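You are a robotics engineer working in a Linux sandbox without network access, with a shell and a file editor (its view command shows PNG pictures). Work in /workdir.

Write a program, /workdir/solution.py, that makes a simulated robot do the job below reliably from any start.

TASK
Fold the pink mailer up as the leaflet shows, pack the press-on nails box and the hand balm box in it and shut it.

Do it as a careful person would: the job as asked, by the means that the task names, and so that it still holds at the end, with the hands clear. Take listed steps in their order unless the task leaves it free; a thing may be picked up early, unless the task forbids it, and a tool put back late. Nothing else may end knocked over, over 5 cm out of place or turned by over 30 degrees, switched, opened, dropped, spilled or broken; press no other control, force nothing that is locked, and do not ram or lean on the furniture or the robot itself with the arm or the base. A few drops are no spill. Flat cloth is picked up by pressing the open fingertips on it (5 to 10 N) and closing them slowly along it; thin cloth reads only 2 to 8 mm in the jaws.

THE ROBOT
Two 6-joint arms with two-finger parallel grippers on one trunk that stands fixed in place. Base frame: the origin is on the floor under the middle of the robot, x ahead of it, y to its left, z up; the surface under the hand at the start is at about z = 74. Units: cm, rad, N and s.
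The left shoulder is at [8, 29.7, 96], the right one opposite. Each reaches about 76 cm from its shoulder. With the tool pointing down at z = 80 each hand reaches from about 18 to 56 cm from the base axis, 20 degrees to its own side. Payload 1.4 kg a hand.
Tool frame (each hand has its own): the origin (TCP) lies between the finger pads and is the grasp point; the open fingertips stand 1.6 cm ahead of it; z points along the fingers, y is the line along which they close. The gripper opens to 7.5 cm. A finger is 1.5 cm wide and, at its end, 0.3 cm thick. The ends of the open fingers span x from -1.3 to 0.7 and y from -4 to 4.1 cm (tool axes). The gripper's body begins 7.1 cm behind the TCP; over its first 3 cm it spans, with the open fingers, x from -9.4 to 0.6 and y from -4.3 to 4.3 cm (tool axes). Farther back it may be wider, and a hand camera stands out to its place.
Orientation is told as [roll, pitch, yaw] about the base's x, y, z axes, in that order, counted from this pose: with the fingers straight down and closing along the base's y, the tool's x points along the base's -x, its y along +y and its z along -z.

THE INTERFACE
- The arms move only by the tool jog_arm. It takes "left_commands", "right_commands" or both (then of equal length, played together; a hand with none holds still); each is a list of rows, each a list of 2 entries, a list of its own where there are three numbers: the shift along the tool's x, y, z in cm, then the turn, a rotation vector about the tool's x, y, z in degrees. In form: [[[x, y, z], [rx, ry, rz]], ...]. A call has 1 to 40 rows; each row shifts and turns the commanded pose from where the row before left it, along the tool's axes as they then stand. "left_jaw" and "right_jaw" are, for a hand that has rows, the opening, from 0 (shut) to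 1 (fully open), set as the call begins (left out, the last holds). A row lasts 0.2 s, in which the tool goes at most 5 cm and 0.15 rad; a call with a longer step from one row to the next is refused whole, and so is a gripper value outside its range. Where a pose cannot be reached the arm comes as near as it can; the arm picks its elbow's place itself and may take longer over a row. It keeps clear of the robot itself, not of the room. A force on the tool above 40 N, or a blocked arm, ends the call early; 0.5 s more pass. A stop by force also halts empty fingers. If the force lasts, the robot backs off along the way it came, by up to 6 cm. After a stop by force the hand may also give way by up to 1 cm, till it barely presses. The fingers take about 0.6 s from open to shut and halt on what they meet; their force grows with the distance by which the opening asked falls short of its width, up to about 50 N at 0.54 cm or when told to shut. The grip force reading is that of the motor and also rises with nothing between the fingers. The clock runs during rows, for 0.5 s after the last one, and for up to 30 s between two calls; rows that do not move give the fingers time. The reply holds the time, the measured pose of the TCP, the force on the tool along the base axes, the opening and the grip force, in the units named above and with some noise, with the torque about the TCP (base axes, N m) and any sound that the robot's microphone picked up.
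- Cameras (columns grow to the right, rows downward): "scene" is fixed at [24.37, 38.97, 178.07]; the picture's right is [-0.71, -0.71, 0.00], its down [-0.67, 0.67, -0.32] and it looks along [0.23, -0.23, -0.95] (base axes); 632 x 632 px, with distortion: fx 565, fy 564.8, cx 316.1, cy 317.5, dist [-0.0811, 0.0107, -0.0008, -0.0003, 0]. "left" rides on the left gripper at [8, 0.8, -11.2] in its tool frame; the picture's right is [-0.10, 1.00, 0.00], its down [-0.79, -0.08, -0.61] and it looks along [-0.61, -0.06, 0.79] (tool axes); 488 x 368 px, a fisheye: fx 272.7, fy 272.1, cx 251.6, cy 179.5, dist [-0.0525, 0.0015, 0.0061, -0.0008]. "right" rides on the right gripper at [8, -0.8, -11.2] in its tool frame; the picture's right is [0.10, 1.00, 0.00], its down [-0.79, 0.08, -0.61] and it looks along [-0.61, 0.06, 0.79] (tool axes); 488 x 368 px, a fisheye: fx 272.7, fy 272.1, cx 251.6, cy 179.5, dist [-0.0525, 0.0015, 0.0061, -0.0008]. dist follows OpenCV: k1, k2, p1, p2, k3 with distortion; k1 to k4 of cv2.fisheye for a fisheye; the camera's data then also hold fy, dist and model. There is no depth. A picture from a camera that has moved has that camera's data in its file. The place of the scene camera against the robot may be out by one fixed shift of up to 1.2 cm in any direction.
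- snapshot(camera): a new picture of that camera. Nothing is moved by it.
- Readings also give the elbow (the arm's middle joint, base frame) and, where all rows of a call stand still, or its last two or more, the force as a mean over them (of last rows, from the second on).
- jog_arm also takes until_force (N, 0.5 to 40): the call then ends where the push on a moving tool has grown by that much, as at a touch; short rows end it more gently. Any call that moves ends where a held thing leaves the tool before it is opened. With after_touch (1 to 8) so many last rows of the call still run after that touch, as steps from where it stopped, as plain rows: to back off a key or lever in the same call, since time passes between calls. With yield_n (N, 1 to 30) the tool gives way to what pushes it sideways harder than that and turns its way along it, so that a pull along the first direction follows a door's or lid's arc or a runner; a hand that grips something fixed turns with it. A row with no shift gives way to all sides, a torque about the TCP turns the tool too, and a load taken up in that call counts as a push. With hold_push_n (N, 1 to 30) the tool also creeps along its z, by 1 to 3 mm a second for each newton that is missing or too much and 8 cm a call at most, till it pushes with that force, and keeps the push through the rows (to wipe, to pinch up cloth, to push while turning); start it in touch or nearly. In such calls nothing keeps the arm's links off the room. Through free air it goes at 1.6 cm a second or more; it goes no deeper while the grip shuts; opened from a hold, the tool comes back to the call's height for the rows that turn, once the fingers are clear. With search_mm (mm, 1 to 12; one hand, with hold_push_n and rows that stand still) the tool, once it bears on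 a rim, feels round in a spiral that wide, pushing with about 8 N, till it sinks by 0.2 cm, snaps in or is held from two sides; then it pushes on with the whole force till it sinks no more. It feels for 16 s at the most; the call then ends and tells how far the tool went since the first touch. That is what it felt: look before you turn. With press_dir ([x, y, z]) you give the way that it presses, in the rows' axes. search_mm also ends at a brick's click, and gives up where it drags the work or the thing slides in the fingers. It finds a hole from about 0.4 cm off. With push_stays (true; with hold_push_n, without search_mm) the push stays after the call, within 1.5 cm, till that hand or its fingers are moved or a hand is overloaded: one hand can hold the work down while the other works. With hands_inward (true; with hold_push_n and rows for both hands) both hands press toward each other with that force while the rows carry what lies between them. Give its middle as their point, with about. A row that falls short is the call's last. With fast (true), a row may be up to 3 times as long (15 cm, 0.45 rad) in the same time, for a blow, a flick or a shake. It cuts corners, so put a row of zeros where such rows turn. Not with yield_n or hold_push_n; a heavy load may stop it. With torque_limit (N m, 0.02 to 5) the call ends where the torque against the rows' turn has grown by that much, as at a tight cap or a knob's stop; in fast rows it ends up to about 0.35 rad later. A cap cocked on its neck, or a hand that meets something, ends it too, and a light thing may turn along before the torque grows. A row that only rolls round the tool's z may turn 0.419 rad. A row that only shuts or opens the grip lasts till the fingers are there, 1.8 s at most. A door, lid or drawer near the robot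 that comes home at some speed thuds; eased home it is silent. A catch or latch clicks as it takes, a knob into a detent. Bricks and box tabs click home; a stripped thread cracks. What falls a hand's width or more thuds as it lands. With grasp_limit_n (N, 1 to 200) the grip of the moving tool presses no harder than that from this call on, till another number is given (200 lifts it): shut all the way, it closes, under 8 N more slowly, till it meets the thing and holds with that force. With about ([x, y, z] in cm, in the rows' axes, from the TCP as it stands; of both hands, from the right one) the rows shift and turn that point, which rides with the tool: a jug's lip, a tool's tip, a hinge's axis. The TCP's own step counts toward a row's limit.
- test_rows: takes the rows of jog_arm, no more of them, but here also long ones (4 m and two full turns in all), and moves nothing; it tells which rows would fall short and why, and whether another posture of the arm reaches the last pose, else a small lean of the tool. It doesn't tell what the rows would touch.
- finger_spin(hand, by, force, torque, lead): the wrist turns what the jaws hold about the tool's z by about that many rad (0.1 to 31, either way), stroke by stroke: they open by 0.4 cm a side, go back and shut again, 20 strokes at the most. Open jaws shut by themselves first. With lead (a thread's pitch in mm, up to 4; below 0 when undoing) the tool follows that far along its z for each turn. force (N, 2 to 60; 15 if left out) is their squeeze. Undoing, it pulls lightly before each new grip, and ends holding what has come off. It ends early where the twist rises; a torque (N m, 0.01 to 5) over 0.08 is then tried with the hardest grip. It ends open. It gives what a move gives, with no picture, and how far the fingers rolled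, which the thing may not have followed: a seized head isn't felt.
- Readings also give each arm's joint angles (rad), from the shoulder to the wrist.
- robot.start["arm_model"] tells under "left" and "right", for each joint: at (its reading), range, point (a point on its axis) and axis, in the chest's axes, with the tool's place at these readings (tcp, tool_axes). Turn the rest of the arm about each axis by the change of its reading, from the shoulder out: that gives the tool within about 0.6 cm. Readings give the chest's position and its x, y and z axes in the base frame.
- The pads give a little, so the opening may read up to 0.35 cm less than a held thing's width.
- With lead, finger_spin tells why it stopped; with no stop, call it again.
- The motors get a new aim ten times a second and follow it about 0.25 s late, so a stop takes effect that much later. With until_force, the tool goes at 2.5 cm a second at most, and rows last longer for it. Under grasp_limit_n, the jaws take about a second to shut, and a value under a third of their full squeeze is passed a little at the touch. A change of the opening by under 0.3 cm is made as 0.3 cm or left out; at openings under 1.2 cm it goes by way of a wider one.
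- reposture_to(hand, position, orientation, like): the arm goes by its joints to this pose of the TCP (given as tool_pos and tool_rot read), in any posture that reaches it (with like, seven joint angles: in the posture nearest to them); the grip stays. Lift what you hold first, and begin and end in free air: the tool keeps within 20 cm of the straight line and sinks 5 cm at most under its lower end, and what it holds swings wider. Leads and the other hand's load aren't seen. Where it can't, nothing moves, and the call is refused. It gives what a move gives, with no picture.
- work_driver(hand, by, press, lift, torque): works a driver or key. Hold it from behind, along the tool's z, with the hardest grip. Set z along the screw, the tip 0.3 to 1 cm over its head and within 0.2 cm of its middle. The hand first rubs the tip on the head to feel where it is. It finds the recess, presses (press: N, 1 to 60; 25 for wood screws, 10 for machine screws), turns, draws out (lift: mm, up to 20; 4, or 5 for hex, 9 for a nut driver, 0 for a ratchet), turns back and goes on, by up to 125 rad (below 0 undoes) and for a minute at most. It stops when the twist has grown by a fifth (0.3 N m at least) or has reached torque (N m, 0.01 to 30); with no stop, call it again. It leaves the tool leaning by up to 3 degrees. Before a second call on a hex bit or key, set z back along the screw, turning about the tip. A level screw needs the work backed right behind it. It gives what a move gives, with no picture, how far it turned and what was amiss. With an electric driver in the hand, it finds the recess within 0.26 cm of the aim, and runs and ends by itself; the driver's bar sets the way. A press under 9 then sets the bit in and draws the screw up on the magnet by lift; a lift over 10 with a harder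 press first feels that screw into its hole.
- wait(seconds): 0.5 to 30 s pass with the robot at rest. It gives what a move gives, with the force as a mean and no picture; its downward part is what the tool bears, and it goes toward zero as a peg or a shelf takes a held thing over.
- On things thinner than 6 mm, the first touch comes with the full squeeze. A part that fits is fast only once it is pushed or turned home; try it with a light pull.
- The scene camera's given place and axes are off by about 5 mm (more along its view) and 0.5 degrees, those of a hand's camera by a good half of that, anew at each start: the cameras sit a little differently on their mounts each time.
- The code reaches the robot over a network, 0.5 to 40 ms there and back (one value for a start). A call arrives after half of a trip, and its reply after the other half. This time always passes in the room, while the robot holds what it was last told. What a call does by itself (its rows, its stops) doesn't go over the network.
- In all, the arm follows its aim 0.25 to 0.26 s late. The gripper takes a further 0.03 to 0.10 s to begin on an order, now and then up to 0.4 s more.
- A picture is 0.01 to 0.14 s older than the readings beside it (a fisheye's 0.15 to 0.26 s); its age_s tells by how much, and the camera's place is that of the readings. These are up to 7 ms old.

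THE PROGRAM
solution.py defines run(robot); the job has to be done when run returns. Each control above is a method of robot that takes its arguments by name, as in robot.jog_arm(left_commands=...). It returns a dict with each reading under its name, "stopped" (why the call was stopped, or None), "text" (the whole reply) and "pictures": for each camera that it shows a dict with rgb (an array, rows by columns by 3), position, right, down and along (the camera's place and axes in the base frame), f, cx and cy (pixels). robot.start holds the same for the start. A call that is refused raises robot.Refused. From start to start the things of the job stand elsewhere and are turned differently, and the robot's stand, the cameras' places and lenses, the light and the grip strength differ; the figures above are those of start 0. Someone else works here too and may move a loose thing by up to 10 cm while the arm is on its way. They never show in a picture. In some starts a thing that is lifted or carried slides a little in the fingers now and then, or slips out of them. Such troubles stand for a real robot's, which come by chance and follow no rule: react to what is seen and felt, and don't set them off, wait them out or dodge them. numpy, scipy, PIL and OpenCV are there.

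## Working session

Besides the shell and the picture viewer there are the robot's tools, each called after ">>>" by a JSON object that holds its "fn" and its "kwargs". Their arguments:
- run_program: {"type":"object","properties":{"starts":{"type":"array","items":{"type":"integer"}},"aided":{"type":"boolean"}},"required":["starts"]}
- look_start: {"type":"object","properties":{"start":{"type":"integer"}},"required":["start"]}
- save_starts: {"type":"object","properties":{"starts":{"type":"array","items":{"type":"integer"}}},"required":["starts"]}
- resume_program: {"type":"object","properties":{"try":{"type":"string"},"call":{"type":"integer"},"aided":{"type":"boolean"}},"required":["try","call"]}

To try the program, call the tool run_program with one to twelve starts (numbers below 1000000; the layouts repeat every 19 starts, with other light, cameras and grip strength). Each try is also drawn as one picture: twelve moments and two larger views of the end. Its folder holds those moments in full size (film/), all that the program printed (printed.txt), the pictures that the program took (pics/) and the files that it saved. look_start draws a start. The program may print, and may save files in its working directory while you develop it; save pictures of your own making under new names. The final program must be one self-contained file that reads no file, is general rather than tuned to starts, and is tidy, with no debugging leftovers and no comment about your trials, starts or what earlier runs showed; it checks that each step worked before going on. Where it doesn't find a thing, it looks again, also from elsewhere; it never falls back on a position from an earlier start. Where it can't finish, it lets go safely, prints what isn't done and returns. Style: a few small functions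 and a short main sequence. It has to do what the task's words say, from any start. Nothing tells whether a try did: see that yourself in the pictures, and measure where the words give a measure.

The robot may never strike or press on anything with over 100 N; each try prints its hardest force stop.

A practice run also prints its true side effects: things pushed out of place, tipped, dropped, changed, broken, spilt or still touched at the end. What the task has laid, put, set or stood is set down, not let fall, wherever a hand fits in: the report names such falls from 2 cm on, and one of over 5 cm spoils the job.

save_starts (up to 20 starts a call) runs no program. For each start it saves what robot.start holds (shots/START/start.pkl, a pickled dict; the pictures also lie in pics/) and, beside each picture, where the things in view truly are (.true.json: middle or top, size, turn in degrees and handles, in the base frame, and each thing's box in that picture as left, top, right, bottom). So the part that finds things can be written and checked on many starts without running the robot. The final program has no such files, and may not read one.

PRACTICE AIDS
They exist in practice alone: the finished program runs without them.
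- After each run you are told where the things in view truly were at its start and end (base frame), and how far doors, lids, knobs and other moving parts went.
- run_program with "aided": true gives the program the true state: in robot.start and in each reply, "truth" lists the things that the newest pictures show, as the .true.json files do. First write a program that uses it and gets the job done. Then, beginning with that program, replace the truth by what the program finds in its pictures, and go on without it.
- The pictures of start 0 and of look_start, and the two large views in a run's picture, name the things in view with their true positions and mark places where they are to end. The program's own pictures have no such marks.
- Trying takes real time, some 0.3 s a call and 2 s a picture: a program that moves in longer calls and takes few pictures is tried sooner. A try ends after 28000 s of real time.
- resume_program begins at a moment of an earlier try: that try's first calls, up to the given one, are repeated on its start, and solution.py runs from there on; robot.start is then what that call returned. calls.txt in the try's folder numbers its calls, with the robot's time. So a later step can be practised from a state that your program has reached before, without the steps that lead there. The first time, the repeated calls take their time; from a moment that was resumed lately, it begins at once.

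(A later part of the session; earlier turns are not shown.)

```bash
cd /workdir/dev; cat p4_see.py p5_eyes.py p6_job.py
```

```text
# ---------------------------------------------------------------- pictures

COLOURS = {"grey": (0.03, -0.05), "wood": (0.16, -0.29), "pink": (0.3, -0.01), "red": (0.9, 0.05),
           "purple": (0.25, 0.3), "green": (-0.25, -0.18), "teal": (-0.45, 0.05), "blue": (-0.3, 0.4)}
CELL = 0.4
GRID = np.stack(np.meshgrid(np.arange(-10, 100, CELL), np.arange(-70, 80, CELL), 0), -1)[:, :, 0]


def cells(points):
    return (np.asarray(points)[..., :2] - GRID[0, 0, :2]) / CELL


def best_match(evidence, outlines_at, yaws):
    """Slide and turn a figure over a map of evidence. Returns the share of it that is borne out, its x, y and yaw."""
    found = []
    for yaw in yaws:
        outlines = [outline[:, :2] / CELL for outline in outlines_at(yaw)]
        low, high = np.vstack(outlines).min(0), np.vstack(outlines).max(0)
        figure = np.zeros((high - low + 2).astype(int)[::-1], np.float32)
        for outline in outlines:
            cv2.fillPoly(figure, [np.round(outline - low).astype(np.int32)], 1)
        _, score, _, corner = cv2.minMaxLoc(cv2.matchTemplate(evidence, figure / figure.sum(), cv2.TM_CCORR))
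        found.append((score, *((corner - low) * CELL + GRID[0, 0, :2]), yaw))
    return max(found)


def colour_masks(rgb, level):
    """Sort the pixels by hue (log red and log blue over green), allowing for the camera's colour cast."""
    hue = level[..., [0, 2]] - level[..., [1]]
    lit, known = rgb.max(2) > 45, np.array(list(COLOURS.values()), np.float32)
    for _ in range(2):
        label = np.argmin([((hue - c) ** 2).sum(2) for c in known], 0)
        casts = [np.median(hue[lit & (label == k)] - known[k], 0) for k in range(3) if (lit & (label == k)).sum() > 2000]
        hue = hue - np.sum(casts, 0) / 3
    return {name: np.where(lit, label, 0) == k for k, name in enumerate(COLOURS)}


def opened(mask, size):
    return cv2.morphologyEx(mask.astype(np.uint8), cv2.MORPH_OPEN, np.ones((size, size), np.uint8)) > 0


def distance_to(mask):
    return cv2.distanceTransform((~mask).astype(np.uint8), cv2.DIST_L2, cv2.DIST_MASK_PRECISE)


def sample(image, pixels):
    return map_coordinates(image, [pixels[..., 1], pixels[..., 0]], output=float, order=1, mode="nearest")


def largest(mask):
    _, labels, stats, _ = cv2.connectedComponentsWithStats(mask.astype(np.uint8))
    return labels == 1 + np.argmax(np.r_[stats[1:, cv2.CC_STAT_AREA], 0])


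def camera_frame(picture):
    axes = np.array([picture[k] for k in ("right", "down", "along")]).T
    return pose(Rotation.from_matrix(axes).as_matrix(), picture["position"])


class View:
    """One picture, its colours and its camera."""

    def __init__(self, picture):
        self.picture = picture
        self.frame = camera_frame(picture)
        level = np.log(cv2.GaussianBlur(picture["rgb"].astype(np.float32), (0, 0), 0.8) + 8)
        self.masks = colour_masks(picture["rgb"], level)
        self.masks["wood"] &= level[..., 0] > np.percentile(level[..., 0], 85) - 0.7
        bright = np.median(level[..., 1][self.masks["wood"] | self.masks["pink"]])
        self.masks["white"] = self.masks["grey"] & (level[..., 2] > bright - 0.05)
        self.masks["black"] = self.masks["grey"] & (level[..., 1] < bright - 1.0)
        self.gradient = np.hypot(cv2.Sobel(level[..., 1], -1, 1, 0), cv2.Sobel(level[..., 1], -1, 0, 1))

    def pixels(self, points, frame=None):
        p, k = self.picture, self.picture["dist"]
        x, y, z = np.moveaxis(apply(inv(self.frame if frame is None else frame), points), -1, 0)
        r = np.hypot(x, y) + 1e-9
        t = np.arctan2(r, z) if p["model"] == "fisheye" else r / z
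        scale = t * np.polyval([*(k if p["model"] == "fisheye" else k[:2])[::-1], 1], np.minimum(t * t, 2.5)) / r
        return np.stack([x * scale * p["f"] + p["cx"], y * scale * p["fy"] + p["cy"]], -1)

    def from_above(self, image, z=TABLE):
        """The image laid out over the cells of GRID, as if all that it shows were at height z."""
        pixels = self.pixels(GRID + z * Z).astype(np.float32)
        return cv2.remap(image.astype(np.float32), pixels, None, cv2.INTER_LINEAR)

    def draw(self, faces, frame=None, line=cv2.FILLED):
        image = np.zeros(self.picture["rgb"].shape[:2], np.uint8)
        for face in faces:
            cv2.drawContours(image, [np.round(self.pixels(face, frame)).astype(np.int32)], 0, 1, line)
        return image > 0


class Outline:
    """The border of one colour in a view, as a signed distance, and where nothing hides that border."""

    def __init__(self, view, inside, outside):
        self.view, self.inside = view, opened(inside, 3)
        hidden = np.pad(opened(~self.inside & ~opened(outside, 3), 5)[1:-1, 1:-1], 1, constant_values=True)
        self.outside = ~self.inside & ~hidden
        self.distance = cv2.GaussianBlur(np.minimum(distance_to(self.inside), 99) - np.minimum(distance_to(self.outside), 99), (0, 0), 1)
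        self.clear = distance_to(hidden)
        self.contrast = np.clip(view.gradient - 0.15, 0, 0.5) * (self.distance < 3)

    def visible_border(self, faces, frame):
        pixels = self.view.pixels(np.vstack(faces), frame)
        drawn = ~opened(~self.view.draw(faces, frame), 5)
        return (sample(distance_to(~drawn), pixels) < 2) & (sample(self.clear, pixels) > 3)

    def agreement(self, faces):
        """How well faces cover the colour and their edges the contrasts in it."""
        drawn, edges = self.view.draw(faces), self.view.draw(faces, line=3)
        return self.contrast[edges].sum() + (self.inside[drawn].sum() - self.outside[drawn].sum()) / 10


def card_outline(view):
    return Outline(view, view.masks["pink"], view.masks["wood"])


def fit(outlines, scene_of, spread):
    """Fit numbers (each zero, give or take its spread) so that scene_of(numbers), a list of (faces, camera frame),
    lies on the outlines. Returns the numbers and how far each border point still misses, in pixels."""
    def misses(numbers):
        return np.concatenate([sample(o.distance, o.view.pixels(np.vstack(faces)[pick], frame))
                               for o, pick, (faces, frame) in zip(outlines, picks, scene_of(numbers))])

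    spread, z = np.asarray(spread, float), np.zeros(len(spread))
    for tolerance in (12, 6, 3, 1.5, 1.5):
        picks = [o.visible_border(*seen) for o, seen in zip(outlines, scene_of(z * spread))]
        z = least_squares(lambda z: np.r_[soften(misses(z * spread), tolerance), 3 * z], z, max_nfev=8).x
    return z * spread, np.abs(misses(z * spread))


def soften(misses, tolerance):
    return np.sign(misses) * tolerance * np.sqrt(np.log1p((misses / tolerance) ** 2))


def nudged(T, numbers):
    """T turned about its own origin by three numbers and shifted by three more."""
    return pose(turn(numbers[:3]) @ T[:3, :3], T[:3, 3] + numbers[3:6])


def fingertip_shift(view, tool):
    """How far a hand's camera sits from its given place (tool axes), judged by the open fingertips."""
    tips, seen = np.array([[0.6, -3.98, 1.6], [0.6, 3.98, 1.6]]), []
    for x, y in view.pixels(apply(tool, tips)).astype(int):
        patch = cv2.GaussianBlur(view.picture["rgb"][y - 25:y + 35, x - 35:x + 35, 0], (0, 0), 0.8)
        patch = cv2.resize(patch, None, fx=4, fy=4, interpolation=cv2.INTER_CUBIC)
        rows, columns = np.nonzero(largest(opened(patch <= np.percentile(patch, [5, 60]) @ [0.6, 0.4], 9)))
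        seen.append([x - 35 + (columns[rows < rows.min() + 8].mean() - 1.5) / 4, y - 25 + (rows.min() - 1.5) / 4])
    return least_squares(lambda shift: (view.pixels(apply(tool, tips - shift)) - seen).ravel(), np.zeros(3)).x


class Eyes:
    """The three cameras, with what has been learnt about their true places."""

    def __init__(self, robot, arms):
        self.robot, self.arms = robot, arms
        self.mount = {h: inv(arms.read_pose(h)) @ camera_frame(robot.start["pictures"][h]) for h in HANDS}
        self.shift = {h: np.zeros(3) for h in HANDS}
        self.scene_error = np.zeros(6)

    def raw(self, camera):
        return View(self.robot.snapshot(camera=camera)["pictures"][camera])

    def look(self, camera):
        view = self.raw(camera)
        if camera == "scene":
            view.frame = nudged(view.frame, self.scene_error)
        else:
            q = inverse(camera, view.frame @ inv(self.mount[camera])) + self.arms.offset[camera]
            view.frame = forward(camera, q) @ pose(p=self.shift[camera]) @ self.mount[camera]
        return view

    def sightings(self, hand, views, shape):
        """For each usable view of the flat blank: the joint readings and the hand's true pose."""
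        tools = [view.frame @ inv(self.mount[hand]) for view in views]
        self.shift[hand] = np.clip(np.median(list(map(fingertip_shift, views, tools)), 0), -0.7, 0.7)
        mount, found = pose(p=self.shift[hand]) @ self.mount[hand], []
        for view, tool in zip(views, tools):
            faces = mailer_faces(shape, view.frame[:3, 3])
            error, misses = fit([card_outline(view)], lambda e: [(faces, nudged(tool, e) @ mount)], [4, 4, 4, 1.5, 1.5, 1])
            if (misses < 1.5).sum() > max(80, 0.7 * len(misses)):
                found.append((inverse(hand, tool), nudged(tool, error)))
        return found

    def calibrate(self, views, shape):
        """Learn the joint offsets and the scene camera's error from the flat blank. False if it was not seen well."""
        seen = {hand: self.sightings(hand, views[hand], shape) for hand in views}
        if any(len(seen[hand]) < len(views[hand]) for hand in views):
            return False

        def errors(numbers):
            moved = mailer_frame(changed(shape, PLACE, numbers[:3])) @ inv(mailer_frame(shape))
            parts = [numbers[:3]]
            for hand, offset in zip(seen, numbers[3:].reshape(-1, 6)):
                parts.append(offset / [0.7, 1.2, 1.5, 3, 1.5, 4])
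                for q, tool in seen[hand]:
                    miss = inv(forward(hand, q + offset)) @ moved @ tool
                    parts += [turn_vector(miss[:3, :3]) / 0.3, miss[:3, 3] / 0.1]
            return np.concatenate(parts)

        numbers = least_squares(errors, np.zeros(3 + 6 * len(seen))).x
        self.arms.set_offsets(dict(zip(seen, numbers[3:].reshape(-1, 6))))
        shape.update(changed(shape, PLACE, numbers[:3]))
        view = self.raw("scene")
        faces = mailer_faces(shape, view.frame[:3, 3])
        self.scene_error = fit([card_outline(view)], lambda e: [(faces, nudged(view.frame, e))], [0.5] * 3 + [0.8] * 3)[0]
        return True


# ---------------------------------------------------------------- the job

CAMERAS = ("scene", "left", "right")


class Trouble(Exception):
    """A step cannot be finished."""


def insist(problem, tries, step, *arguments):
    """Repeat a step until it reports that it has worked."""
    if not any(step(*arguments) for _ in range(tries)):
        raise Trouble(problem)


def fit_mailer(outlines, shape):
    """Refine the mailer's place. Returns its shape and the share of its border that fits."""
    def scene_of(numbers):
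        trial = changed(shape, PLACE + ("back",), numbers)
        return [(mailer_faces(trial, o.view.frame[:3, 3]), o.view.frame) for o in outlines]

    numbers, misses = fit(outlines, scene_of, [1, 1, 4] + [3] * (shape["back"] > 0))
    return changed(shape, PLACE, numbers), (misses < 3).sum() / max(len(misses), 60)


def search_mailer(view, shape, turns):
    """Search a whole view for the mailer, turned by up to so many degrees. Returns its shape and how well it matches."""
    def outlines_at(yaw):
        faces = mailer_faces({**shape, "yaw": yaw}, eye)
        return [eye + (face - eye) * (TABLE - eye[2]) / (face[:, 2:] - eye[2]) - middle for face in faces]

    eye, middle = view.frame[:3, 3], mailer_frame(shape)[:3, 3]
    evidence = view.from_above(view.masks["pink"] * 1.0 - view.masks["wood"])
    score, *place = best_match(evidence, outlines_at, shape["yaw"] + np.arange(-turns, turns, 4))
    return {**shape, **dict(zip(PLACE, place))}, score


class Job:
    """The arms, the cameras and what is known about the mailer."""

    def __init__(self, robot):
        self.arms = Arms(robot)
        self.eyes = Eyes(robot, self.arms)
        self.shape = dict(FLAT, x=0, y=0, yaw=-90)
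        self.spot = None
        self.filled = CARD

    def tip(self, axes, point, side=0.0):
        """The hand's pose with a fingertip (side: its place along the tool's y) at a point, all in the mailer's axes."""
        return mailer_frame(self.shape) @ pose(axes, point - axes @ (TIP + side * Y))

    def place_of(self, hand, side=0.0):
        """Where a fingertip is, in the mailer's axes."""
        return apply(inv(mailer_frame(self.shape)) @ self.arms.where(hand), TIP + side * Y)

    def push(self, hand, T, force):
        return pushing(hand, T, turn(Z, self.shape["yaw"]) @ force)

    def go(self, hand, path, jaw=None, **options):
        return self.arms.move({hand: path}, jaws={} if jaw is None else {hand: jaw}, **options)

    def holds_card(self, hand):
        return 0.12 < self.arms.opening(hand) < 1.15

    def pinch(self, hand):
        self.go(hand, [], 0, hold=3, grasp_limit_n=200)
        return self.holds_card(hand)

    def release(self, hand, opening):
        self.go(hand, [self.arms.where(hand)])
        self.go(hand, [], opening, hold=1)

    def sweep(self, hand, stations, tip=TIP, tolerance=1.0):
        """Take a fingertip through (pose, expected force) stations, aiming farther where the card holds it back."""
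        lead = np.zeros(3)
        for T, force in stations:
            for _ in range(3):
                self.go(hand, [pose(p=lead) @ pushing(hand, T, force, tip)], speed=12 if apply(T, tip)[2] > TABLE + 1.3 else 3)
                miss = apply(T, tip) - apply(self.arms.where(hand), tip)
                miss -= unit(force) * min(0, miss @ unit(force))
                lead = np.clip(lead + 0.7 * miss, (-5, -5, -1.5), (5, 5, 1.5))
                if norm(miss) < tolerance:
                    break

    def travel(self, goals, jaws):
        """Bring hands to new poses by way of a height that clears the walls."""
        def high(T):
            return raised(T, max(0, TABLE + 10 - T[2, 3]))

        now = {hand: self.arms.where(hand) for hand in goals}
        closing = {hand: width for hand, width in jaws.items() if width < self.arms.opening(hand)}
        self.arms.move({hand: [T, high(T)] for hand, T in now.items() if T[2, 3] < TABLE + 9}, 22)
        self.arms.move({hand: [high(T)] for hand, T in goals.items()}, 22, closing)
        self.arms.move({hand: [high(T), T] for hand, T in goals.items()}, jaws=jaws)

    def lookout(self, hand, farther=0):
        s = SIDE[hand]
        return self.tip(leaning(32, 90 - 125 * s), ((17 + farther) * s, -5.5, 11))

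    def track(self, cameras, fold=None):
        """Fit the mailer's place, and a fold if one is named, to new pictures. Returns the share of its border that fits."""
        def agreement(shape):
            return sum(o.agreement(mailer_faces(shape, o.view.frame[:3, 3])) for o in outlines)

        outlines = [card_outline(self.eyes.look(camera)) for camera in cameras]
        fits = [fit_mailer(outlines, self.shape)]
        if fits[0][1] < 0.65 and cameras[0] == "scene":
            fits.append(fit_mailer(outlines, search_mailer(outlines[0].view, self.shape, 40)[0]))
        self.shape, share = max(fits, key=lambda found: found[1])
        for _ in range(2 if fold else 0):
            expected = self.shape[fold]
            angles = sorted(range(-51, 94 if fold == "lid" else 121, 3), key=lambda a: abs(a - expected))
            self.shape, share = fit_mailer(outlines, max(({**self.shape, fold: a} for a in angles), key=agreement))
            if abs(self.shape[fold] - expected) < 7:
                break
        return share

    def watch(self, hand, fold=None):
        self.travel({hand: self.lookout(hand, 6)}, {hand: OPEN})
        self.track(["scene", hand], fold)

    def inspect(self, fold=None):
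        self.travel({hand: self.lookout(hand) for hand in HANDS}, dict.fromkeys(HANDS, OPEN))
        self.track(CAMERAS, fold)


# ---------------------------------------------------------------- setting out

def clear_view(job):
    for hand, s in SIDE.items():
        job.arms.reposture(hand, pose(turn(Z, -45 * s) @ DOWN, (22, -50 * s, 100)))


def find_blank(job):
    """Look for the flat blank with the scene camera and, failing that, with each hand's."""
    for camera in CAMERAS * 2:
        if camera in HANDS:
            job.go(camera, [pose(leaning(10, 180), (30, -18 * SIDE[camera], 102))], OPEN, hold=2)
        view = job.eyes.look(camera)
        shape, score = search_mailer(view, {**job.shape, "yaw": -90}, 180)
        if score > 0.45:
            job.shape = fit_mailer([card_outline(view)], shape)[0]
            return
        clear_view(job)
    raise Trouble("the mailer was not found")


def work_spot(job):
    """The place for the blank that suits the arms best and leaves room round it, also for the hands."""
    def cost(spot):
        least_room = sample(room, cells(apply(flat_pose(*spot), points))).min()
        return norm((np.array(spot) - (37, 11, -87)) * (6, 1, 1)) + 30 * max(0, 1.6 - least_room)

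    view = job.eyes.look("scene")
    blank = distance_to(view.draw(mailer_faces(job.shape, 200 * Z))) < 6
    taken = opened(view.from_above(~view.masks["wood"] & ~blank) > 0.5, 4) & (GRID[..., 0] > 25)
    room = distance_to(taken) * CELL
    hands = [(-31, 0, 0), (-31, 8, 0), (25, -2, 0), (25, 2, 0), (17.5, 9, 0), (17.5, 12, 0)]
    points = np.vstack(mailer_faces(dict(FLAT, x=0, y=0, yaw=0), 200 * Z) + [hands])
    return min(((x, y, yaw) for x in range(35, 38) for y in range(4, 30) for yaw in range(-93, -80, 3)), key=cost)


def drag_blank(job):
    """Slide the blank toward the work spot under a pressed fingertip of each hand."""
    paths, places = {}, [between(mailer_frame(job.shape), flat_pose(*job.spot), t) for t in np.linspace(0, 1, 12)]
    for hand, point in (("left", (-5, 9, CARD)), ("right", (16, 1, CARD))):
        way = [reaching(hand, apply(place, point)) for place in places]
        pull = (way[-1] - way[0])[:3, 3]
        pressed = [pushing(hand, T, pull * min(4, k + 1) / max(norm(pull), 1) - 7 * Z) for k, T in enumerate(way)]
        paths[hand] = [raised(way[0], 4)] + landing(hand, way[0], 7) + pressed + [pressed[-1], way[-1], raised(way[-1], 7)]
    job.arms.move({hand: path[:1] for hand, path in paths.items()}, jaws=dict.fromkeys(HANDS, 0))
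    job.arms.move(paths)


def settle_blank(job, tolerance):
    for _ in range(6):
        if norm((np.array([job.shape[key] for key in PLACE]) - job.spot) * (1, 0.5, 0.3)) < tolerance:
            return
        drag_blank(job)
        find_blank(job)


def calibrate(job):
    """Look at the flat blank from the kinds of pose in which the hands will work. True if it was seen well."""
    settle_blank(job, 1)
    middle = flat_pose(np.clip(job.shape["x"], 32, 38), job.shape["y"], -90)
    flips = {hand: np.array([s, 1, 1]) for hand, s in SIDE.items()}
    views = {hand: [] for hand in HANDS}
    for fingers, camera, point in (((-0.5, 0.1, -1), (1, -0.4, 0), (9, -3, 10)),
                                   ((-0.6, 0.1, -1), (0, -1, 0), (12, 5, 9)),
                                   ((-0.1, 0.35, -1), (0, -1, 0), (11, 1, 10))):
        paths = {hand: [middle @ pose(aim(f * fingers, f * camera), f * point)] for hand, f in flips.items()}
        job.arms.move(paths, speed=24, jaws=dict.fromkeys(HANDS, OPEN), hold=1)
        for hand in HANDS:
            views[hand].append(job.eyes.raw(hand))
    if job.eyes.calibrate(views, job.shape):
        return True
    clear_view(job)
    find_blank(job)
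    return False


def set_out_blank(job):
    clear_view(job)
    find_blank(job)
    job.spot = work_spot(job)
    insist("the hands' cameras could not make out the mailer", 3, calibrate, job)
```

```bash
cd /workdir/dev; cat p7_fold.py
```

```text
# ---------------------------------------------------------------- folding

FREE_EDGES = {"front": ((-2.9, -11.4, 0), -X),
              **{f"{side} {panel}": ((s * x, y, 0), -Y) for side, s in SIDE.items()
                 for panel, x, y in (("inner", 21.4, 0), ("outer", 21.4, 0), ("back ear", 14.15, 8.2))}}


class Crease:
    """Poses of an open hand that straddles a crease, given by where its outer fingertip is."""

    def __init__(self, job, panel, lean, back, opening):
        point, camera = FREE_EDGES[panel]
        self.panel, self.lean, self.back, self.opening = panel, lean, back, opening
        self.frame = panel_frames({**job.shape, panel: 0})[panel]
        inward = inv(self.frame) @ mailer_frame(job.shape)
        self.camera = X * np.sign(inward[0, :3] @ camera)
        self.along, self.length, _ = apply(inward, point)
        self.finger = TIP - self.camera[0] * opening / 2 * Y

    def at(self, angle, radius):
        lean = np.interp(angle, (10, 80), np.broadcast_to(self.lean, 2))
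        axes = turn(X, -self.back) @ aim(-Z * cos(lean) - self.camera * sin(lean), self.camera)
        return self.frame @ pose(axes, turn(X, angle) @ [self.along, radius, -CARD / 2] - axes @ self.finger)

    def way(self, angle):
        return self.frame[:3, :3] @ turn(X, angle) @ Z

    def swung(self, T, angle):
        return self.frame @ pose(turn(X, angle)) @ inv(self.frame) @ T


def nip_edge(job, panel):
    """Pinch a flat panel between its edge and the card behind its crease and tip it up, so that a gap stays under its edge."""
    def room(choice):
        crease = Crease(job, panel, choice[1], 1.3, OPEN)
        return min(8, job.arms.room(choice[0], *(crease.swung(crease.at(0, crease.length), a) for a in (0, 42))))

    across = FREE_EDGES[panel][0][0]
    hand, lean = max([(h, lean) for h in HANDS[::-1 if across > 0 else 1] for lean in (10, 18, 26)], key=room)
    crease, other = Crease(job, panel, lean, 1.3, OPEN), OTHER[hand]
    aside = job.lookout(other, 0 if SIDE[hand] * across > -5 else 16)
    job.travel({hand: raised(crease.at(0, crease.length + 0.4), 2.5), other: aside}, {hand: OPEN})
    job.arms.wait(0.5)
    if job.track([hand]) > 0.35:
        crease = Crease(job, panel, lean, 1.3, OPEN)
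        start = crease.at(0, crease.length + 0.4)
        job.go(hand, [raised(start, 2.5)] * 2 + landing(hand, start, 16))
        job.go(hand, [pushing(hand, crease.swung(start, a), -16 * Z, crease.finger * [1, -min(a / 8, 0.8), 1])
                      for a in (0.3, 0.6, 0.9, 1.2, 5, 11, 18, 25, 32, 39, 39.5, 40)], 0, grasp_limit_n=7.9)
        held = job.arms.opening(hand) > (3 if job.arms.squeeze(hand) > 1 else crease.length - 0.5)
        job.go(hand, [crease.swung(start, 38)] * 2 + [raised(crease.swung(start, 25), 4)], OPEN, grasp_limit_n=200)
        if held:
            job.shape[panel] = 14
            return True
    job.inspect()
    settle_blank(job, 3.5)
    return False


def lift_edge(job, panel):
    insist(f"the {panel} panel would not lift", 10, nip_edge, job, panel)


def pin(job, hand, axes, point, force, jaw=OPEN):
    pinned = job.tip(axes, point)
    job.travel({hand: raised(pinned, 2)}, {hand: jaw})
    job.go(hand, landing(hand, pinned, force))


def fold_over(job, hand, crease, force, limit):
    """Slip a finger under a lifted panel, press the panel over to an angle and let it spring back."""
    length, first, rest = crease.length, max(0, job.shape[crease.panel] - 30), 0.62 * limit - 10
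    bite = 0.8 + 0.13 * length
    job.travel({hand: crease.at(first + 80 / length, length + 1.1)}, {hand: crease.opening})
    job.go(hand, [crease.at(first + rise / length, length + beyond)
                  for rise, beyond in ((33, 0.9), (17, 0.8), (17, 0.1), (22, -bite / 3), (33, -2 * bite / 3))])
    angles = [a for a in (15, *np.linspace(35, limit, limit // 22), limit) if a > first + 10]
    job.sweep(hand, [(crease.at(a, length - bite), force * crease.way(np.clip(a - 10, 70, 150))) for a in angles], crease.finger)
    job.arms.wait(3.5)
    job.shape[crease.panel] = rest
    job.go(hand, [crease.at(a, length - bite) for a in np.linspace(limit, 0.65 * rest, 6)] + [crease.at(0.65 * rest, length + 2)])


def stands(job, panel):
    """Whether a panel that was folded over has sprung back to upright. If it still lies flat, its edge is lifted anew."""
    job.inspect(panel)
    if job.shape[panel] < 13:
        lift_edge(job, panel)
    return job.shape[panel] > 82


def fold_front(job):
    pin(job, "right", leaning(37, 0), (7.7, 5, CARD), 19)
    fold_over(job, "left", Crease(job, "front", 30, 8, OPEN), 4.5, 160)
    job.shape.update({side + " front ear": -35 for side in HANDS})
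    return stands(job, "front")


def fold_back_ear(job, hand):
    if hand == "left":
        pin(job, "right", leaning(28, -30), (5.5, 7, CARD), 9)
    else:
        pin(job, "left", leaning(12, -100), (-6, 15, CARD), 9)
    fold_over(job, hand, Crease(job, hand + " back ear", 15, 35, 4), 1, 173)
    return stands(job, hand + " back ear")


def hold_front(job, hand, along, press):
    """Pinch the standing front wall and bear down on it."""
    job.travel({hand: job.tip(leaning(32, 90 - 90 * SIDE[hand]), (along * SIDE[hand], -HALF_DEPTH, 3.5))}, {hand: 3.5})
    if job.pinch(hand):
        job.go(hand, [pushing(hand, job.arms.where(hand), -press * Z)])
    return job.holds_card(hand)


def swing_flap(job, hand, panel, heights, lean, first, force):
    """Turn an upright flap right round with one finger and pinch it to its wall, so that it springs back to square.
    Returns the width of that pinch."""
    def at(angle, gap=4.5):
        radius = np.interp(abs(angle), (20, 90, 120, 177), (3.4, 3.1, 2.6, 2))
        point = np.interp(angle, (35, 95), heights) * np.sign(frame[2, 0]), radius * cos(angle), radius * sin(angle)
        axes = leaning(lean, job.shape["yaw"] + 90 - 90 * SIDE[hand] + np.interp(angle, (70, 130), (twist, 3)))
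        return pose(axes, apply(frame, point) - axes @ (TIP + gap / 2 * Y * np.sign(axes[:, 1] @ frame[:3, 2])))

    def station(angle):
        give = 0.15 * force * cos(angle) * frame[:3, 2]
        return pose(p=give) @ at(angle), force * frame[:3, :3] @ turn(X, angle - 5) @ Z

    frame, twist, away = panel_frames({**job.shape, panel: 0})[panel], 6, pose(p=-(3 + 3.5 * cos(lean)) * Z)
    while twist < 24 and job.arms.room(hand, at(first) @ away, at(20), at(70) @ away) < 8:
        twist += 2
    job.travel({hand: at(first) @ away}, {hand: 4.5})
    job.go(hand, [at(first)])
    job.sweep(hand, [station(angle) for angle in range(124, first + 70, -23)[::-1]], tolerance=0.8)
    job.go(hand, [pushing(hand, at(177, 0), -0.5 * force * frame[:3, 1])], 0, hold=2)
    job.arms.wait(3.5)
    width = job.arms.opening(hand)
    job.go(hand, [at(angle) for angle in (120, 105, 90, 70)] + [at(70) @ away], 4.5)
    return width


def swung_in(job, panel, width):
    """Whether a flap is folded: two layers were pinched or, where the pinch was too shallow to tell, it looks square."""
    if 0.35 < width < 1.15:
        job.shape[panel] = 99
        job.inspect()
        return True
    job.inspect(panel)
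    return 0.27 < width < 1.15 and job.shape[panel] > 80


def fold_front_ear(job, hand):
    panel, other = hand + " front ear", OTHER[hand]
    width = swing_flap(job, hand, panel, (3.35, 3.35), 32, -95, 1) if hold_front(job, other, 6.2, 3) else 0
    job.release(other, 3)
    return swung_in(job, panel, width)


def swing_held(job, hand, panel, angle, push=0, press=0):
    """Turn a panel that a hand holds to an angle, pushing along the way and pressing down (N)."""
    hinge, start = panel_frames(job.shape)[panel], job.arms.where(hand)
    path = [hinge @ pose(turn(X, a)) @ inv(hinge) @ start for a in np.linspace(0, angle - job.shape[panel], 12)]
    job.go(hand, [pushing(hand, T, push * unit(np.cross(hinge[:3, 0], (T - hinge)[:3, 3])) - press * Z) for T in path[1:]])
    job.shape[panel] = angle


def raise_back(job):
    """Turn the back wall up by its left ear, as far as one grip allows. True if it is upright; the ear is then still held."""
    ear = panel_frames({**job.shape, "left back ear": 92})["left back ear"]
    grip = pose(leaning(-8, job.shape["yaw"] - 90), apply(ear, (3.6, 3.4, 0)))
    job.travel({"left": raised(grip, 6.5)}, {"left": 4})
    pin(job, "right", leaning(30, 0), (4.3, 0, CARD), 14, 0)
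    job.go("left", [grip])
    if job.pinch("left"):
        swing_held(job, "left", "back", min(job.shape["back"] + 65, 87), push=2.5)
        if job.shape["back"] > 77:
            job.watch("right", "back")
        if job.shape["back"] > 77:
            swing_held(job, "left", "back", 88, press=4)
            return True
        job.arms.wait(3)
    if job.holds_card("left"):
        swing_held(job, "left", "back", 0.63 * job.shape["back"] - 10)
    job.release("left", 2.5)
    job.go("left", [job.arms.where("left") @ pose(p=-6 * Z)])
    job.inspect("back")
    return False


def hold_side(job, hand):
    """Take the mailer over by pinching one side, which keeps the back wall up and the mailer from turning."""
    job.watch(hand, "back")
    if job.shape["back"] < 78:
        job.release("left", 3.5)
        job.inspect("back")
        insist("the back wall would not stand", 6, raise_back, job)
    grip = job.tip(leaning(33, -90), (8.6 * SIDE[hand], 0.1, 0.9))
    job.travel({hand: raised(grip, 6.5)}, {hand: 4.5})
    job.go(hand, [raised(grip, 1), grip], speed=10)
    job.release(OTHER[hand] if job.pinch(hand) else hand, 3.5)
    return job.holds_card(hand)


def carry(job, hand, x, y):
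    """Slide the mailer, held by one side, to a place square to the robot. True if it is there and still held."""
    if not job.holds_card(hand):
        insist(f"the mailer's {hand} side could not be held", 3, hold_side, job, hand)
    job.watch(OTHER[hand])
    start = job.arms.where(hand)
    end = flat_pose(x, y, -88) @ inv(mailer_frame(job.shape)) @ start
    job.go(hand, [start, raised(start, 0.4), raised(end, 0.4), raised(end, -0.4)], speed=10)
    job.go(hand, [pushing(hand, job.arms.where(hand), -6 * Z)])
    job.shape.update(x=x, y=y, yaw=-88)
    job.watch(OTHER[hand])
    return job.holds_card(hand) and norm((job.shape["x"] - x, job.shape["y"] - y)) < 2


def roll_side(job, hand):
    """Push a side flap upright, roll the hand about its outer fingertip so that the inner one breaks the rim's crease,
    and pinch the doubled wall flat near its foot. True if it is between the fingers."""
    def at(out, up, roll, lean=33):
        return job.tip(turn(Y, s * roll) @ leaning(lean, -90), (s * (HALF_LENGTH + out), -0.4, up), -s * gap / 2)

    def press_on(T, push, press):
        job.arms.move({hand: [job.push(hand, T, (-s * push, 0, -press))], other: [job.push(other, held, (s * push, 0, -6))]}, 10)

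    s, gap, other = SIDE[hand], 3.3, OTHER[hand]
    held = job.arms.where(other)
    job.travel({hand: at(14, 4, 45, 10)}, {hand: gap})
    job.go(hand, [at(7, 5.3, 50, 20), at(2, 5.4, 50)], speed=10)
    for roll, push, press in ((50, 3.5, 1), (35, 4, 3), (18, 3.5, 4.5), (0, 2.5, 5.5)):
        press_on(at(0, 5 + roll / 150, roll), push, press)
    if job.place_of(hand)[2] < 6.2:
        press_on(at(0.4, 2.8, 0), 0, 3)
        job.arms.wait(3)
        for _ in range(4):
            job.go(hand, [pushing(hand, job.tip(leaning(24, -90), (s * (HALF_LENGTH - 1), -1.2, 1.4)), -2 * Z)], gap)
            if job.pinch(hand) and job.arms.opening(hand) > 0.65:
                return True
            if job.arms.opening(hand) < 1:
                break
    job.release(hand, gap)
    job.go(hand, [raised(job.arms.where(hand), 7 - job.place_of(hand)[2]), at(7, 6, 50, 20), at(14, 4, 45, 10)])
    return False


def seat_tabs(job, hand):
    """Ease the pinch on a doubled wall and draw it down. True once its tabs have clicked into their slots."""
    job.arms.heard = ""
    start = job.arms.where(hand)
    for grip in (7.9, 6, 7.9, 10, 4.5):
        job.go(hand, [job.arms.where(hand)], 0, hold=1, grasp_limit_n=grip)
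        for press in (9, 13, 17, 21):
            job.go(hand, [pushing(hand, start, -press * Z)], speed=8)
            if "click" in job.arms.heard:
                job.go(hand, [job.arms.where(hand)], 0, grasp_limit_n=200)
                return True
        job.release(hand, 2)
        job.go(hand, [start])
        job.pinch(hand)
    return False


def fold_side(job, hand, y):
    outer, other = hand + " outer", OTHER[hand]
    insist("the mailer could not be moved", 4, carry, job, other, 38.5, y)
    if job.shape[outer] < 25:
        fold_over(job, hand, Crease(job, outer, (10, 28), 35, 4), 1, 94)
        job.watch(hand, outer)
    if job.shape[outer] < 25 or not roll_side(job, hand):
        return False
    if not seat_tabs(job, hand):
        raise Trouble(f"the {hand} wall's tabs would not click home")
    job.shape.update({f"{hand} {panel}": 90 for panel in ("outer", "rim", "inner", "front ear", "back ear")}, front=90, back=89)
    job.release(other, 3.5)
    return True


def fold_mailer(job):
    set_out_blank(job)
    for panel in ("right inner", "right back ear", "left inner", "left back ear", "front"):
        lift_edge(job, panel)
    job.inspect()
    insist("the front wall would not stand", 4, fold_front, job)
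    for hand in HANDS:
        insist(f"the {hand} front ear would not fold in", 4, fold_front_ear, job, hand)
    for hand in HANDS:
        insist(f"the {hand} back ear would not fold in", 4, fold_back_ear, job, hand)
    insist("the back wall would not stand", 6, raise_back, job)
    for hand, y in (("left", job.shape["y"]), ("right", min(job.shape["y"] + 3, 23))):
        insist(f"the {hand} wall would not fold", 5, fold_side, job, hand, y)
    insist("the mailer could not be moved", 4, carry, job, "right", 34, 15)
    job.release("right", 3.5)
    job.inspect()
```

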